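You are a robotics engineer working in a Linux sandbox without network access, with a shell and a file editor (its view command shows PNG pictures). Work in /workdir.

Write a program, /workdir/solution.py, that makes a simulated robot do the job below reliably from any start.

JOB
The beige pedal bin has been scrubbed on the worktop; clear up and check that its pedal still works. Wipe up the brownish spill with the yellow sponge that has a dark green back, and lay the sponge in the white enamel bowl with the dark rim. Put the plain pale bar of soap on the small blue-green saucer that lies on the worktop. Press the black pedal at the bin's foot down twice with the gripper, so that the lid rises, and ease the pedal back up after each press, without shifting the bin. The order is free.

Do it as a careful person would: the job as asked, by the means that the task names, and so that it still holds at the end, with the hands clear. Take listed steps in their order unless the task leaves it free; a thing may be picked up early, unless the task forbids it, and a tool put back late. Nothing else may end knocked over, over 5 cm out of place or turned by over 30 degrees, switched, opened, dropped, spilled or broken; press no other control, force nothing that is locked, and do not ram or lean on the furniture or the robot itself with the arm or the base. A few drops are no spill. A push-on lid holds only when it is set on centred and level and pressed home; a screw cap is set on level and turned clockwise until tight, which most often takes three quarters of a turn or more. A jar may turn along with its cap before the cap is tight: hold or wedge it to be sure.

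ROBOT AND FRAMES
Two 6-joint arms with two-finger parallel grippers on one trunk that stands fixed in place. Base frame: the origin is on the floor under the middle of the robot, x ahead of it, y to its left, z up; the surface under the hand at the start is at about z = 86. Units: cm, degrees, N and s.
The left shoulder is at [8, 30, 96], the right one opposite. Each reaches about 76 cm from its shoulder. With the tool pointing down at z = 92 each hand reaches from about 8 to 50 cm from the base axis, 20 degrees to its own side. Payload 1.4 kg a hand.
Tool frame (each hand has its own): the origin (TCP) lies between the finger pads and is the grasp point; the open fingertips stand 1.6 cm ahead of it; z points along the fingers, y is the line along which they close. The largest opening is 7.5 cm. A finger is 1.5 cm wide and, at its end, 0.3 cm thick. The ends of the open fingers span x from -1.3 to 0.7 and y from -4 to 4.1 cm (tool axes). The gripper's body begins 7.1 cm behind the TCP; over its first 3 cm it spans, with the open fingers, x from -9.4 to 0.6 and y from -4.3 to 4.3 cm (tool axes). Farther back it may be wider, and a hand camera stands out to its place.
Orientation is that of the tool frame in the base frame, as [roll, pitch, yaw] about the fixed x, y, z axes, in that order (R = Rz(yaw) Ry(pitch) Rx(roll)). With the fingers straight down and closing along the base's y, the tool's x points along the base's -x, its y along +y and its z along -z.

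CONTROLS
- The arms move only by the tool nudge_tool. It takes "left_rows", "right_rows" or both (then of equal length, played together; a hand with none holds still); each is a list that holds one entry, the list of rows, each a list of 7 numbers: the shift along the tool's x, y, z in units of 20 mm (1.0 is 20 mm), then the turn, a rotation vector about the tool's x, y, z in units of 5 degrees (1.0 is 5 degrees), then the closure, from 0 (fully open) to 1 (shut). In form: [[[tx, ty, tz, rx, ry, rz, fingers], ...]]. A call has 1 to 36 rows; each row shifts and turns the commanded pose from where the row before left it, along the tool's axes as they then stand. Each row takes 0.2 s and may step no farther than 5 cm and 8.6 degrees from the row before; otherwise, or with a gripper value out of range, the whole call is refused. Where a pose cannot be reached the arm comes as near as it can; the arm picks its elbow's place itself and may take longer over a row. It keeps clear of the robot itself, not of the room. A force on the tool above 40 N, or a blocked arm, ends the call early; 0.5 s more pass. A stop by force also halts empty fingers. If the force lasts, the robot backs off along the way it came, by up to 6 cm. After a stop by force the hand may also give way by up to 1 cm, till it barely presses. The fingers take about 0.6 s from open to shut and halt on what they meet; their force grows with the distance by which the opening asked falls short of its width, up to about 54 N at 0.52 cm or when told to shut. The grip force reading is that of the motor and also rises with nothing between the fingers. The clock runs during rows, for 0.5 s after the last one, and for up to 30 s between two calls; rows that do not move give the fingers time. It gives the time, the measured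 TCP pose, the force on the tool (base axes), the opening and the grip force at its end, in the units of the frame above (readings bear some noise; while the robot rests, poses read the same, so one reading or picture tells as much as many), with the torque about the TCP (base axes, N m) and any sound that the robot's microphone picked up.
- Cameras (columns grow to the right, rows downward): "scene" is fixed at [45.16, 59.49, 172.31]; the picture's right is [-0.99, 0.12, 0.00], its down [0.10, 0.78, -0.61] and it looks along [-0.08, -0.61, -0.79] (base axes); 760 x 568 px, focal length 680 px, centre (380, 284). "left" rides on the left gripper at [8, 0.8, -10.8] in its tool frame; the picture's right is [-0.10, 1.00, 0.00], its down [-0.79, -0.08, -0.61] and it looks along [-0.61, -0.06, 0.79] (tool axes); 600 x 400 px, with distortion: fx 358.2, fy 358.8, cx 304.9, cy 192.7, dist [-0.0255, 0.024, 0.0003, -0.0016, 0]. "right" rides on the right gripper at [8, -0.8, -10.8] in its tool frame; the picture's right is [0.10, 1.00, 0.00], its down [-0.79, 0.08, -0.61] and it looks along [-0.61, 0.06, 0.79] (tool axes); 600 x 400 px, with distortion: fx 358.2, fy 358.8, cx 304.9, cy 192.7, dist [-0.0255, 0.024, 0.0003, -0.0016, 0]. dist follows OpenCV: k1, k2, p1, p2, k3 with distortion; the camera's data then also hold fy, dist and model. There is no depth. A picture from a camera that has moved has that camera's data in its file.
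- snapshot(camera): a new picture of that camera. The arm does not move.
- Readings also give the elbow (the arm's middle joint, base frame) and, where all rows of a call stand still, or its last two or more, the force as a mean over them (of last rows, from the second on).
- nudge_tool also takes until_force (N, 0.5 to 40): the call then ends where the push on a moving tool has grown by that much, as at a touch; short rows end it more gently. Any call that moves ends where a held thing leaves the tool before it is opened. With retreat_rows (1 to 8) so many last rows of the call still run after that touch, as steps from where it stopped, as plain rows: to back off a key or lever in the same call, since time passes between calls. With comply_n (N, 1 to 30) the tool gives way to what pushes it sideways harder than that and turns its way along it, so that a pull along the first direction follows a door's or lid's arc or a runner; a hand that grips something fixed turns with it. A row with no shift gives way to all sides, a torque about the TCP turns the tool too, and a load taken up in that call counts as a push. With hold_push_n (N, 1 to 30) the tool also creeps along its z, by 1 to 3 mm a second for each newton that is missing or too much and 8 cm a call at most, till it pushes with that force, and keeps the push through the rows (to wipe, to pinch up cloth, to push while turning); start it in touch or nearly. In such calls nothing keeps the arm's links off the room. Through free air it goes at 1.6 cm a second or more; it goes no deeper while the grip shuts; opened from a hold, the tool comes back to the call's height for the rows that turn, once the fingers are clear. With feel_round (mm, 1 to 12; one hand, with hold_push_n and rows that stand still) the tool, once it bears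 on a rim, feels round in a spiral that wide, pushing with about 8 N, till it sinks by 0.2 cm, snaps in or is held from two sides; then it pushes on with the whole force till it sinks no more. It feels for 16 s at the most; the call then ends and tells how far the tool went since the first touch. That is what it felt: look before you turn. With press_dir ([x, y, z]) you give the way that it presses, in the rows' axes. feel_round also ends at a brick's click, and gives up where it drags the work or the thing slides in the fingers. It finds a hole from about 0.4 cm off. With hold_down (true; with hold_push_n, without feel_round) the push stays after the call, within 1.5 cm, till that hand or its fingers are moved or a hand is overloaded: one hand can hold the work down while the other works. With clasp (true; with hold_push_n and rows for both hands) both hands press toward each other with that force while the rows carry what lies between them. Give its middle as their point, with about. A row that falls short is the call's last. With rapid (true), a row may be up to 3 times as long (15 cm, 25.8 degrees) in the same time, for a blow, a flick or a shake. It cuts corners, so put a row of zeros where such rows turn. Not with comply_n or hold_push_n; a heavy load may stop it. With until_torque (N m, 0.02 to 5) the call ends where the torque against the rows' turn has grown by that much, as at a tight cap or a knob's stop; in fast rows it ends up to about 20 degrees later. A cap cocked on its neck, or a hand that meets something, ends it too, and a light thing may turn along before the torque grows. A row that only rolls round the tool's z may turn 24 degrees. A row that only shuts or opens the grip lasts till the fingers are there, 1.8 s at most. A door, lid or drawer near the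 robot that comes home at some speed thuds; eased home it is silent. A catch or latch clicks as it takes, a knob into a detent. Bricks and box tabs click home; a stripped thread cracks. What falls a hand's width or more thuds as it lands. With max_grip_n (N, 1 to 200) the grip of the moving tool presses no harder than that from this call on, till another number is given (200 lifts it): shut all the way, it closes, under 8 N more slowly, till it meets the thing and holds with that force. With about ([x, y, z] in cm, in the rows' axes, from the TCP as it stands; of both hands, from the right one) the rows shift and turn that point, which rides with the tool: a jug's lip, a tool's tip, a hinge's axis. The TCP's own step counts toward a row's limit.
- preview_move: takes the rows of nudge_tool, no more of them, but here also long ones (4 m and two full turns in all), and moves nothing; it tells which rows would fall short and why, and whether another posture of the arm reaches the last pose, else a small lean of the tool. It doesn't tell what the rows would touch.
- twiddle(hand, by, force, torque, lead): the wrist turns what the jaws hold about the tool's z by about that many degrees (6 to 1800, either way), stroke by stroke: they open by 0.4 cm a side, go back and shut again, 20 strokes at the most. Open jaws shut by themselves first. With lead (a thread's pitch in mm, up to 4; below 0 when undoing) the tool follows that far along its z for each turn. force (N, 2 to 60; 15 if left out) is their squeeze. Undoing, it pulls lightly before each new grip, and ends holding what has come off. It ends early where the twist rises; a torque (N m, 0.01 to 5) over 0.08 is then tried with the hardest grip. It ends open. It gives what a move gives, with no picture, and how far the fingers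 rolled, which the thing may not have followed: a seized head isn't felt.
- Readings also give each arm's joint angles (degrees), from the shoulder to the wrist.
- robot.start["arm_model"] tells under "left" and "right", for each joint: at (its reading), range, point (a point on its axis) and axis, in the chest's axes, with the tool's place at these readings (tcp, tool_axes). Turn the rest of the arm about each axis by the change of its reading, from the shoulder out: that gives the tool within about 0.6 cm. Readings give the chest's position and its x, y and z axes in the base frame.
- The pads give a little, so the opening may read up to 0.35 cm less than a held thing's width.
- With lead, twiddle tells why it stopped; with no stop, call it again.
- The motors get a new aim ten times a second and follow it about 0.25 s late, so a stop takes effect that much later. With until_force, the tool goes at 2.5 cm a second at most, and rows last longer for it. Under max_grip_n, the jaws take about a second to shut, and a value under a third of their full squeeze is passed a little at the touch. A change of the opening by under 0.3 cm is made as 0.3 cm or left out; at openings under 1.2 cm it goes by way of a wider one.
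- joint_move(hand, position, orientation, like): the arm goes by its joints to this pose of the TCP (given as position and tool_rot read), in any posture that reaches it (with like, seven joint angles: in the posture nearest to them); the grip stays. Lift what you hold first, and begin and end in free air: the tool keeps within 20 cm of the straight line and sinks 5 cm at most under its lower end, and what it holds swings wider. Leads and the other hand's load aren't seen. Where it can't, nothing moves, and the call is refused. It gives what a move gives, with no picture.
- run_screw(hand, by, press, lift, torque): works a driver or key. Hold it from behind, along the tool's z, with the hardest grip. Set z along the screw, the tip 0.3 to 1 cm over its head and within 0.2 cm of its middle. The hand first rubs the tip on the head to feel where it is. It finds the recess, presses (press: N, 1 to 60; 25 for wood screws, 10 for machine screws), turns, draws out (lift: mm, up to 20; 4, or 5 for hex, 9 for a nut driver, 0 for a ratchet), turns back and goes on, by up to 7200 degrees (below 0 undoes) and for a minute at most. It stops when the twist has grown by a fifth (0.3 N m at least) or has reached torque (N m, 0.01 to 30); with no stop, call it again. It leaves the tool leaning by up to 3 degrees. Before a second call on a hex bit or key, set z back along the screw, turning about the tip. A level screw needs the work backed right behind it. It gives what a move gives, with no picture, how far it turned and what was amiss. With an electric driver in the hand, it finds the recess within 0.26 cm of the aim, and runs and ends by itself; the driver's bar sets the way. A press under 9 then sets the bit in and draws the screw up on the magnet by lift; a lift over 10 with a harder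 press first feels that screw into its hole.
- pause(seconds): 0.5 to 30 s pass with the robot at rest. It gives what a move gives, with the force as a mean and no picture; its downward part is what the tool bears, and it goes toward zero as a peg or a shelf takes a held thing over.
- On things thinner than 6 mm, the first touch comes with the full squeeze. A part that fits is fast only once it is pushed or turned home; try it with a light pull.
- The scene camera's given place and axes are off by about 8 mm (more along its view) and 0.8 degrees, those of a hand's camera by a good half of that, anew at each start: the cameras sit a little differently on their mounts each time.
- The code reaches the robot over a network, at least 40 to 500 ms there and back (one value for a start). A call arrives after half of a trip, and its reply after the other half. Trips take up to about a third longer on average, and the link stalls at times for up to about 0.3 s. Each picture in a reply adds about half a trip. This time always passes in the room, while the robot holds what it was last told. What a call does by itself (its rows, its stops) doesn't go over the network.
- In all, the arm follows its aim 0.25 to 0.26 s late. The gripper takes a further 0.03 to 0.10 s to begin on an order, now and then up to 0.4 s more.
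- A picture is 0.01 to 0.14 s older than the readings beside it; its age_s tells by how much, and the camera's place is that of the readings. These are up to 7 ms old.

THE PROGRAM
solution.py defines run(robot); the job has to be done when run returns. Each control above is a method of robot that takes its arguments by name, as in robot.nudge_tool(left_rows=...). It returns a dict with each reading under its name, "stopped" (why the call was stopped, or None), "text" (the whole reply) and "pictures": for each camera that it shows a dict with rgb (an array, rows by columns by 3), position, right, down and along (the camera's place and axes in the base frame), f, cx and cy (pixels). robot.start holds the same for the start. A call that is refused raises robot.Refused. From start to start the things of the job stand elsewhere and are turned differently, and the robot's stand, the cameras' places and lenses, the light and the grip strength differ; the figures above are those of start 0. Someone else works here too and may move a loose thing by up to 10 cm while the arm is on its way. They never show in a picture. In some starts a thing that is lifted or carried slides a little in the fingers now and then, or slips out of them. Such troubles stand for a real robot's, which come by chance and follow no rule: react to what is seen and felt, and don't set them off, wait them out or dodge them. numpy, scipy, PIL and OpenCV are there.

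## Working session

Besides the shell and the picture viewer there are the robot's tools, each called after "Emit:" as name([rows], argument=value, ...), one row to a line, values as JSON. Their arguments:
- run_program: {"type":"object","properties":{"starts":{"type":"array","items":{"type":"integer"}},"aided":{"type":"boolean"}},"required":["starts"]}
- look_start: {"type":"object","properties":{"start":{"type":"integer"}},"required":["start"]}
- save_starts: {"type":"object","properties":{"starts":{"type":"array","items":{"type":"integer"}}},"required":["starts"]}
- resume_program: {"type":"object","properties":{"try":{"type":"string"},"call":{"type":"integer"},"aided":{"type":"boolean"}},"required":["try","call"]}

Start 0 reads:
time: 0.0
left_position: [30.74, 30.25, 88.59]
left_tool_rot: [179.6, 0.1, -180.0]
left_ft_force: [0.0, 0.6, -0.3]
left_ft_torque: [0.05, -0.03, 0.0]
left_finger_gap: 7.5
left_gripper_force: 0.1
left_joint angles: [-0.2, 8.1, 0.0, 117.8, 54.0, 90.4, -0.2]
left_elbow: [11.69, 30.0, 122.1]
right_position: [39.77, -29.98, 88.55]
right_tool_rot: [-179.6, 0.3, -179.4]
right_ft_force: [0.0, 1.2, -0.9]
right_ft_torque: [-0.04, 0.01, -0.01]
right_finger_gap: 7.5
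right_gripper_force: 0.0
right_joint angles: [0.3, 26.6, 0.0, 93.2, 59.9, 90.4, -0.3]
right_elbow: [19.79, -29.91, 119.59]
chest position: [0.01, 0.0, 96.01]
chest axes: [[1.0, 0.0, 0.0], [0.0, 1.0, 0.0], [0.0, 0.0, 1.0]]
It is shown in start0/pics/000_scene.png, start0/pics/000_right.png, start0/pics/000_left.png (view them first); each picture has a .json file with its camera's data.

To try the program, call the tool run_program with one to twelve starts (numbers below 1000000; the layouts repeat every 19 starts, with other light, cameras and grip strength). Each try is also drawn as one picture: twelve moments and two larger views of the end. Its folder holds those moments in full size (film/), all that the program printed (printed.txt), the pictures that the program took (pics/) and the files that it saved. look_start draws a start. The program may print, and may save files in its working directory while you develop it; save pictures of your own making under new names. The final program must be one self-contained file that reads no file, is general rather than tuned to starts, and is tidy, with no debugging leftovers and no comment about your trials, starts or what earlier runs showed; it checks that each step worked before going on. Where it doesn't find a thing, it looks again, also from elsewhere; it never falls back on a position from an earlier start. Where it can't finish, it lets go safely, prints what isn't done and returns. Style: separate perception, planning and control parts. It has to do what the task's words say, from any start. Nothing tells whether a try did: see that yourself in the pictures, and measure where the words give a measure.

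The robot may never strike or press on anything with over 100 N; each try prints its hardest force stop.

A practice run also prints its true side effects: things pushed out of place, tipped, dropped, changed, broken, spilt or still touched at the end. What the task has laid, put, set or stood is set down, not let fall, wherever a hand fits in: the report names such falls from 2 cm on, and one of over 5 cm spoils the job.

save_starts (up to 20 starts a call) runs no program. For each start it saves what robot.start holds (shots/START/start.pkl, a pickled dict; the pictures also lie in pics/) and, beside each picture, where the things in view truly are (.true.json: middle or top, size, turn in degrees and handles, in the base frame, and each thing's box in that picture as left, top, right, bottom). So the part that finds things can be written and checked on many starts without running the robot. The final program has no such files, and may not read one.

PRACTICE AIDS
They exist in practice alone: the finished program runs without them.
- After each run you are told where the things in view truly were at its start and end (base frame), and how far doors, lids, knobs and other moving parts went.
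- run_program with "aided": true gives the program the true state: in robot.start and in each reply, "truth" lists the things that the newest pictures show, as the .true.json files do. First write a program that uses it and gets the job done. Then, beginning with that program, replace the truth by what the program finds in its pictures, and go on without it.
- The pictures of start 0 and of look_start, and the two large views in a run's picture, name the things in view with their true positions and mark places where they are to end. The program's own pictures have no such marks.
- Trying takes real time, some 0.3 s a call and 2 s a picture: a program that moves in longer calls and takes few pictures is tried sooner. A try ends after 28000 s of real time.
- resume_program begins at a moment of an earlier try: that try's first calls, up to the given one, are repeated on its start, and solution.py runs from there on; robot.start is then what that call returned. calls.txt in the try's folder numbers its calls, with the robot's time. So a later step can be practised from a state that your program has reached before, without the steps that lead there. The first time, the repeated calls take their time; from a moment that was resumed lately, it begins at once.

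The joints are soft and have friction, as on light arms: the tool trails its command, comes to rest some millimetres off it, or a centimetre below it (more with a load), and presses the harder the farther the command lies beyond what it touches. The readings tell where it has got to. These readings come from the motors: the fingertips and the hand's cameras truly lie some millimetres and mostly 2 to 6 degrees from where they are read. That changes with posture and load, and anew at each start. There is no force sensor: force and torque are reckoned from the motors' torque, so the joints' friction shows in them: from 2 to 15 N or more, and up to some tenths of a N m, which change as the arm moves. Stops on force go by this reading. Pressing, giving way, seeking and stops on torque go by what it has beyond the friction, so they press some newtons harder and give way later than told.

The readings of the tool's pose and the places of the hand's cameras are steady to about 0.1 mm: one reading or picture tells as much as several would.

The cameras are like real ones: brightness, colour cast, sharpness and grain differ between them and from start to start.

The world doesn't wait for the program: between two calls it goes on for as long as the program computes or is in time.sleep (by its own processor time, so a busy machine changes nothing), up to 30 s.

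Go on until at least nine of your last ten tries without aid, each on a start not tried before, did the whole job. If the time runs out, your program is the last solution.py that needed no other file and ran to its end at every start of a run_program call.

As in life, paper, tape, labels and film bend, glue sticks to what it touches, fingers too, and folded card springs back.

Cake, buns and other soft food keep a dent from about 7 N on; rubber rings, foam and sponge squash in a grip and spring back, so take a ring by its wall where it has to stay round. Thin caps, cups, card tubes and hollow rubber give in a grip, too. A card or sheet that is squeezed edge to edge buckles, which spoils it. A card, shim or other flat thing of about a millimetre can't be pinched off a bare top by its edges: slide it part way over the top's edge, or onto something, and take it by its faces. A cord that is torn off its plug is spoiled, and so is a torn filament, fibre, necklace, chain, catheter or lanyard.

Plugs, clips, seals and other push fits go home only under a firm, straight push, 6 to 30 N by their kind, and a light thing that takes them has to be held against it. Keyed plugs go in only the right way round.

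```bash
cd /workdir; ls -laR . | head -60; cat start0/pics/*.json; nproc; python3 -c "import cv2, scipy, numpy; print(cv2.__version__, scipy.__version__, numpy.__version__)"
```

```text
.:
total 16
drwxr-xr-x  4 agent agent 4096 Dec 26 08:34 .
drwxr-xr-x 22 root  root  4096 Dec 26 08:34 ..
drwxr-xr-x  2 agent agent 4096 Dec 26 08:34 pics
drwxr-xr-x  3 agent agent 4096 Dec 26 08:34 start0

./pics:
total 8
drwxr-xr-x 2 agent agent 4096 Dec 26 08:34 .
drwxr-xr-x 4 agent agent 4096 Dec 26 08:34 ..

./start0:
total 12
drwxr-xr-x 3 agent agent 4096 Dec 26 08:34 .
drwxr-xr-x 4 agent agent 4096 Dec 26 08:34 ..
drwxr-xr-x 2 agent agent 4096 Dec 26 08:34 pics

./start0/pics:
total 1156
drwxr-xr-x 2 agent agent   4096 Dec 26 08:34 .
drwxr-xr-x 3 agent agent   4096 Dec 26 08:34 ..
-rw-r--r-- 1 agent agent    274 Jan  1  1970 000_left.json
-rw-r--r-- 1 agent agent 299931 Jan  1  1970 000_left.png
-rw-r--r-- 1 agent agent    275 Jan  1  1970 000_right.json
-rw-r--r-- 1 agent agent 231378 Jan  1  1970 000_right.png
-rw-r--r-- 1 agent agent    196 Jan  1  1970 000_scene.json
-rw-r--r-- 1 agent agent 623050 Jan  1  1970 000_scene.png
{"position": [22.82, 30.96, 99.37], "right": [0.0966, 0.9953, 0.0075], "down": [0.7845, -0.0808, 0.6149], "along": [0.6125, -0.0535, -0.7886], "f": 358.2, "cx": 304.9, "cy": 192.7, "fy": 358.8, "dist": [-0.0255, 0.024, 0.0003, -0.0016, 0], "model": "radial", "age_s": 0.037}{"position": [31.76, -30.92, 99.35], "right": [-0.1087, 0.9941, -0.0076], "down": [0.7815, 0.0902, 0.6174], "along": [0.6144, 0.0612, -0.7866], "f": 358.2, "cx": 304.9, "cy": 192.7, "fy": 358.8, "dist": [-0.0255, 0.024, 0.0003, -0.0016, 0], "model": "radial", "age_s": 0.026}{"position": [45.16, 59.49, 172.31], "right": [-0.9923, 0.1241, 0.0], "down": [0.0979, 0.7833, -0.6139], "along": [-0.0762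, -0.6091, -0.7894], "f": 680.1, "cx": 380.0, "cy": 284.0, "age_s": 0.117}2
4.12.0 1.16.1 2.3.5
```

View /workdir/start0/pics/000_scene.png

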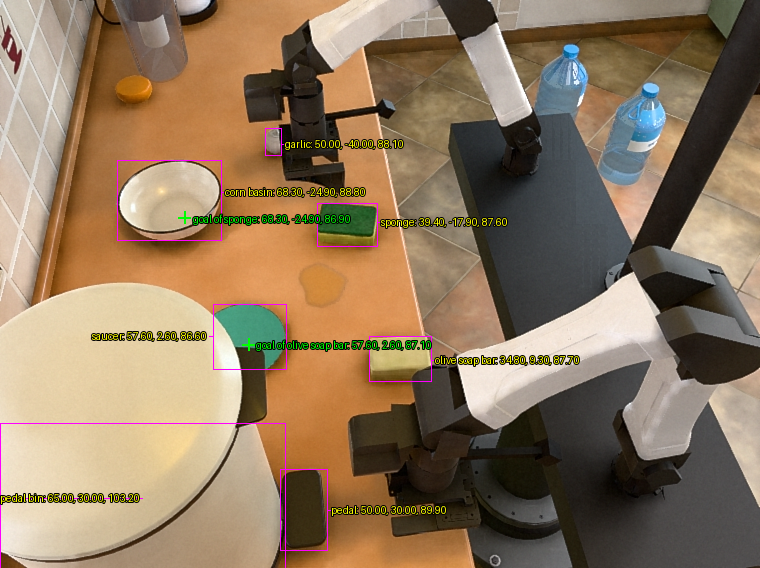

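View /workdir/start0/pics/000_right.png

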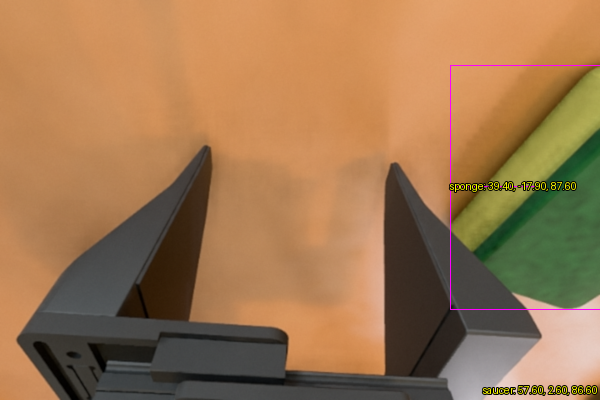

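View /workdir/start0/pics/000_left.png

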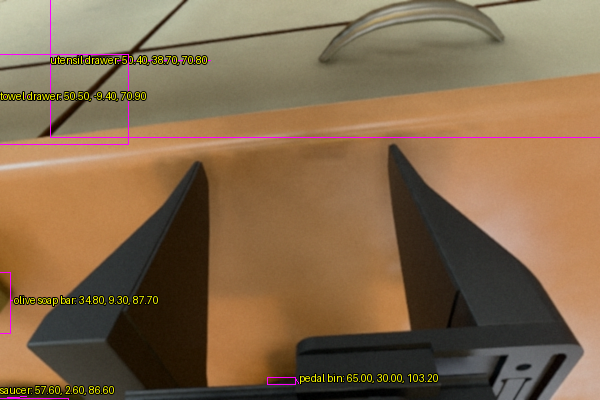

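Emit:
save_starts(starts=[0,1,2,3,4,5,6,7,8,9,10,11,12,13,14,15,16,17,18])

```text
shots/0: start.pkl, pics/000_scene.true.json, pics/000_right.true.json, pics/000_left.true.json
shots/1: start.pkl, pics/000_scene.true.json, pics/000_right.true.json, pics/000_left.true.json
shots/2: start.pkl, pics/000_scene.true.json, pics/000_right.true.json, pics/000_left.true.json
shots/3: start.pkl, pics/000_scene.true.json, pics/000_right.true.json, pics/000_left.true.json
shots/4: start.pkl, pics/000_scene.true.json, pics/000_right.true.json, pics/000_left.true.json
shots/5: start.pkl, pics/000_scene.true.json, pics/000_right.true.json, pics/000_left.true.json
shots/6: start.pkl, pics/000_scene.true.json, pics/000_right.true.json, pics/000_left.true.json
shots/7: start.pkl, pics/000_scene.true.json, pics/000_right.true.json, pics/000_left.true.json
shots/8: start.pkl, pics/000_scene.true.json, pics/000_right.true.json, pics/000_left.true.json
shots/9: start.pkl, pics/000_scene.true.json, pics/000_right.true.json, pics/000_left.true.json
shots/10: start.pkl, pics/000_scene.true.json, pics/000_right.true.json, pics/000_left.true.json
shots/11: start.pkl, pics/000_scene.true.json, pics/000_right.true.json, pics/000_left.true.json
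shots/12: start.pkl, pics/000_scene.true.json, pics/000_right.true.json, pics/000_left.true.json
shots/13: start.pkl, pics/000_scene.true.json, pics/000_right.true.json, pics/000_left.true.json
shots/14: start.pkl, pics/000_scene.true.json, pics/000_right.true.json, pics/000_left.true.json
shots/15: start.pkl, pics/000_scene.true.json, pics/000_right.true.json, pics/000_left.true.json
shots/16: start.pkl, pics/000_scene.true.json, pics/000_right.true.json, pics/000_left.true.json
shots/17: start.pkl, pics/000_scene.true.json, pics/000_right.true.json, pics/000_left.true.json
shots/18: start.pkl, pics/000_scene.true.json, pics/000_right.true.json, pics/000_left.true.json
```

```bash
cd /workdir; ls shots/0 shots/0/pics; cat shots/0/pics/000_scene.true.json; python3 -c "
import pickle
d=pickle.load(open('shots/0/start.pkl','rb'))
for k,v in d.items():
    if k=='pictures':
        for c,p in v.items(): print(c,{a:(b.shape if a=='rgb' else b) for a,b in p.items()})
    else: print(repr(k),':',v)
"
```

```text
shots/0:
pics
start.pkl

shots/0/pics:
000_left.json
000_left.png
000_left.true.json
000_right.json
000_right.png
000_right.true.json
000_scene.json
000_scene.png
000_scene.true.json
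{"time_s": 0.0, "things": [{"name": "sponge", "centre": [39.4, -17.9, 87.6], "corners": [[44.5, -16.1, 86.3], [35.8, -13.9, 86.3], [34.3, -19.7, 86.3], [43.0, -21.9, 87.7]], "top_z": 89.2, "box": [317, 203, 377, 246]}, {"name": "corn basin", "centre": [68.3, -24.9, 88.8], "size": [17.0, 17.0, 5.6], "yaw": -4.0, "tilt": 0, "foot_top_z": [86.0, 91.6], "box": [117, 160, 221, 240]}, {"name": "olive soap bar", "centre": [34.8, 9.3, 87.7], "size": [8.5, 5.5, 3.5], "yaw": 176.0, "tilt": 0, "foot_top_z": [86.0, 89.5], "box": [369, 336, 431, 381]}, {"name": "saucer", "centre": [57.6, 2.6, 86.6], "size": [12.8, 12.8, 1.2], "yaw": 4.0, "tilt": 0, "foot_top_z": [86.0, 87.2], "box": [213, 304, 286, 369]}, {"name": "pedal", "centre": [50.0, 30.0, 89.9], "handles": [[49.7, 30.0, 90.4]], "moves": "turns", "axis": [0.0, -1.0, 0.0], "pivot": [74.5, 30.0, 89.6], "now": -0.0, "shut_open": [0.0, 6.0], "box": [280, 469, 327, 550]}, {"name": "garlic", "centre": [50.0, -40.0, 88.1], "size": [4.6, 4.6, 4.1], "yaw": -90.0, "tilt": 0, "foot_top_z": [86.0, 90.1], "box": [265, 128, 281, 155]}, {"name": "utensil drawer", "centre": [50.4, 38.7, 70.8], "handles": [[30.0, 38.7, 71.7]], "moves": "slides", "axis": [-1.0, 0.0, 0.0], "now": 0.0, "shut_open": [0.0, 35.1]}, {"name": "towel drawer", "centre": [50.5, -9.4, 70.9], "handles": [[30.0, -9.4, 71.7]], "moves": "slides", "axis": [-1.0, 0.0, 0.0], "now": 0.0, "shut_open": [0.0, 35.1]}, {"name": "pedal bin", "centre": [65.0, 30.0, 103.2], "size": [25.0, 25.0, 34.5], "yaw": -90.0, "tilt": 0, "foot_top_z": [86.0, 120.5], "box": [0, 423, 285, 568]}]}'stopped' : None
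'text' : time: 0.0
left_position: [30.74, 30.25, 88.59]
left_tool_rot: [179.6, 0.1, -180.0]
left_ft_force: [0.0, 0.6, -0.3]
left_ft_torque: [0.05, -0.03, 0.0]
left_finger_gap: 7.5
left_gripper_force: 0.1
left_joint angles: [-0.2, 8.1, 0.0, 117.8, 54.0, 90.4, -0.2]
left_elbow: [11.69, 30.0, 122.1]
right_position: [39.77, -29.98, 88.55]
right_tool_rot: [-179.6, 0.3, -179.4]
right_ft_force: [0.0, 1.2, -0.9]
right_ft_torque: [-0.04, 0.01, -0.01]
right_finger_gap: 7.5
right_gripper_force: 0.0
right_joint angles: [0.3, 26.6, 0.0, 93.2, 59.9, 90.4, -0.3]
right_elbow: [19.79, -29.91, 119.59]
chest position: [0.01, 0.0, 96.01]
chest axes: [[1.0, 0.0, 0.0], [0.0, 1.0, 0.0], [0.0, 0.0, 1.0]]
'time' : 0.0
'left_position' : [30.74, 30.25, 88.59]
'left_tool_rot' : [179.6, 0.1, -180.0]
'left_ft_force' : [0.0, 0.6, -0.3]
'left_ft_torque' : [0.05, -0.03, 0.0]
'left_finger_gap' : 7.5
'left_gripper_force' : 0.1
'left_joint angles' : [-0.2, 8.1, 0.0, 117.8, 54.0, 90.4, -0.2]
'left_elbow' : [11.69, 30.0, 122.1]
'right_position' : [39.77, -29.98, 88.55]
'right_tool_rot' : [-179.6, 0.3, -179.4]
'right_ft_force' : [0.0, 1.2, -0.9]
'right_ft_torque' : [-0.04, 0.01, -0.01]
'right_finger_gap' : 7.5
'right_gripper_force' : 0.0
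'right_joint angles' : [0.3, 26.6, 0.0, 93.2, 59.9, 90.4, -0.3]
'right_elbow' : [19.79, -29.91, 119.59]
'chest position' : [0.01, 0.0, 96.01]
'chest axes' : [[1.0, 0.0, 0.0], [0.0, 1.0, 0.0], [0.0, 0.0, 1.0]]
scene {'position': array([ 45.16,  59.49, 172.31]), 'right': array([-0.9923,  0.1241,  0.    ]), 'down': array([ 0.0979,  0.7833, -0.6139]), 'along': array([-0.0762, -0.6091, -0.7894]), 'f': 680.1, 'cx': 380.0, 'cy': 284.0, 'age_s': 0.117, 'rgb': (568, 760, 3)}
right {'position': array([ 31.76, -30.92,  99.35]), 'right': array([-0.1087,  0.9941, -0.0076]), 'down': array([0.7815, 0.0902, 0.6174]), 'along': array([ 0.6144,  0.0612, -0.7866]), 'f': 358.2, 'cx': 304.9, 'cy': 192.7, 'fy': 358.8, 'dist': array([-0.0255,  0.024 ,  0.0003, -0.0016,  0.    ]), 'model': 'radial', 'age_s': 0.026, 'rgb': (400, 600, 3)}
left {'position': array([22.82, 30.96, 99.37]), 'right': array([0.0966, 0.9953, 0.0075]), 'down': array([ 0.7845, -0.0808,  0.6149]), 'along': array([ 0.6125, -0.0535, -0.7886]), 'f': 358.2, 'cx': 304.9, 'cy': 192.7, 'fy': 358.8, 'dist': array([-0.0255,  0.024 ,  0.0003, -0.0016,  0.    ]), 'model': 'radial', 'age_s': 0.037, 'rgb': (400, 600, 3)}
'arm_model' : {'left': {'at': [-0.22, 8.13, 0.0, 117.77, 54.01, 90.39, -0.24], 'range': [[-148.0, 173.0], [-88.0, 118.0], [0.0, 0.0], [2.0, 175.0], [-88.0, 88.0], [2.0, 178.0], [-118.0, 118.0]], 'point': [[6.0, 30.0, -4.09], [8.0, 30.01, 0.0], [8.0, 30.01, 0.0], [11.73, 30.02, 26.13], [35.1, 30.11, 16.63], [39.06, 30.13, 9.24], [35.11, 30.14, 5.7]], 'axis': [[0.0, 0.0, -1.0], [-0.0039, 1.0, 0.0], [0.0, 0.0, 0.0], [-0.0039, 1.0, 0.0], [-0.0039, 1.0, 0.0], [1.0, 0.0039, 0.0016], [-0.0016, -0.0069, 1.0]], 'slides': [False, False, False, False, False, False, False], 'tcp': [30.74, 30.23, -7.41], 'tool_axes': [[-1.0, 0.0003,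 -0.0016], [0.0003, 1.0, 0.0069], [0.0016, 0.0069, -1.0]]}, 'right': {'at': [0.28, 26.64, 0.0, 93.22, 59.86, 90.42, -0.31], 'range': [[-148.0, 173.0], [-88.0, 118.0], [0.0, 0.0], [2.0, 175.0], [-88.0, 88.0], [2.0, 178.0], [-118.0, 118.0]], 'point': [[6.0, -30.0, -4.09], [8.0, -29.99, 0.0], [8.0, -29.99, 0.0], [19.84, -29.93, 23.6], [44.07, -29.81, 16.61], [48.06, -29.8, 9.23], [44.12, -29.84, 5.68]], 'axis': [[0.0, 0.0, 1.0], [-0.0048, 1.0, 0.0], [0.0, 0.0, 0.0], [-0.0048, 1.0, 0.0], [-0.0048, 1.0, 0.0], [-1.0, -0.0048, -0.0049], [0.005, -0.0073, -1.0]], 'slides': [False, False, False, False, False, False, False], 'tcp': [39.79, -29.98, -7.44], 'tool_axes': [[-0.9999, -0.0103, -0.0049], [-0.0103, 0.9999, -0.0073], [0.005, -0.0073, -1.0]]}}
```

```bash
cd /workdir; mkdir -p tmp; cat > tmp/mont.py <<'E'
import pickle,cv2,numpy as np
ims=[pickle.load(open(f'shots/{i}/start.pkl','rb'))['pictures']['scene']['rgb'] for i in range(19)]
print([i.shape for i in ims])
for k in range(5):
    t=[]
    for i in range(4*k,4*k+4):
        im=ims[i].copy() if i<19 else np.zeros_like(ims[0])
        cv2.putText(im,str(i),(10,30),0,1,(255,0,0),2); t.append(im)
    cv2.imwrite(f'tmp/m{k}.png',np.vstack([np.hstack(t[:2]),np.hstack(t[2:])])[...,::-1])
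E
python3 tmp/mont.py
```

```text
[(568, 760, 3), (568, 760, 3), (568, 760, 3), (568, 760, 3), (568, 760, 3), (568, 760, 3), (568, 760, 3), (568, 760, 3), (568, 760, 3), (568, 760, 3), (568, 760, 3), (568, 760, 3), (568, 760, 3), (568, 760, 3), (568, 760, 3), (568, 760, 3), (568, 760, 3), (568, 760, 3), (568, 760, 3)]
```

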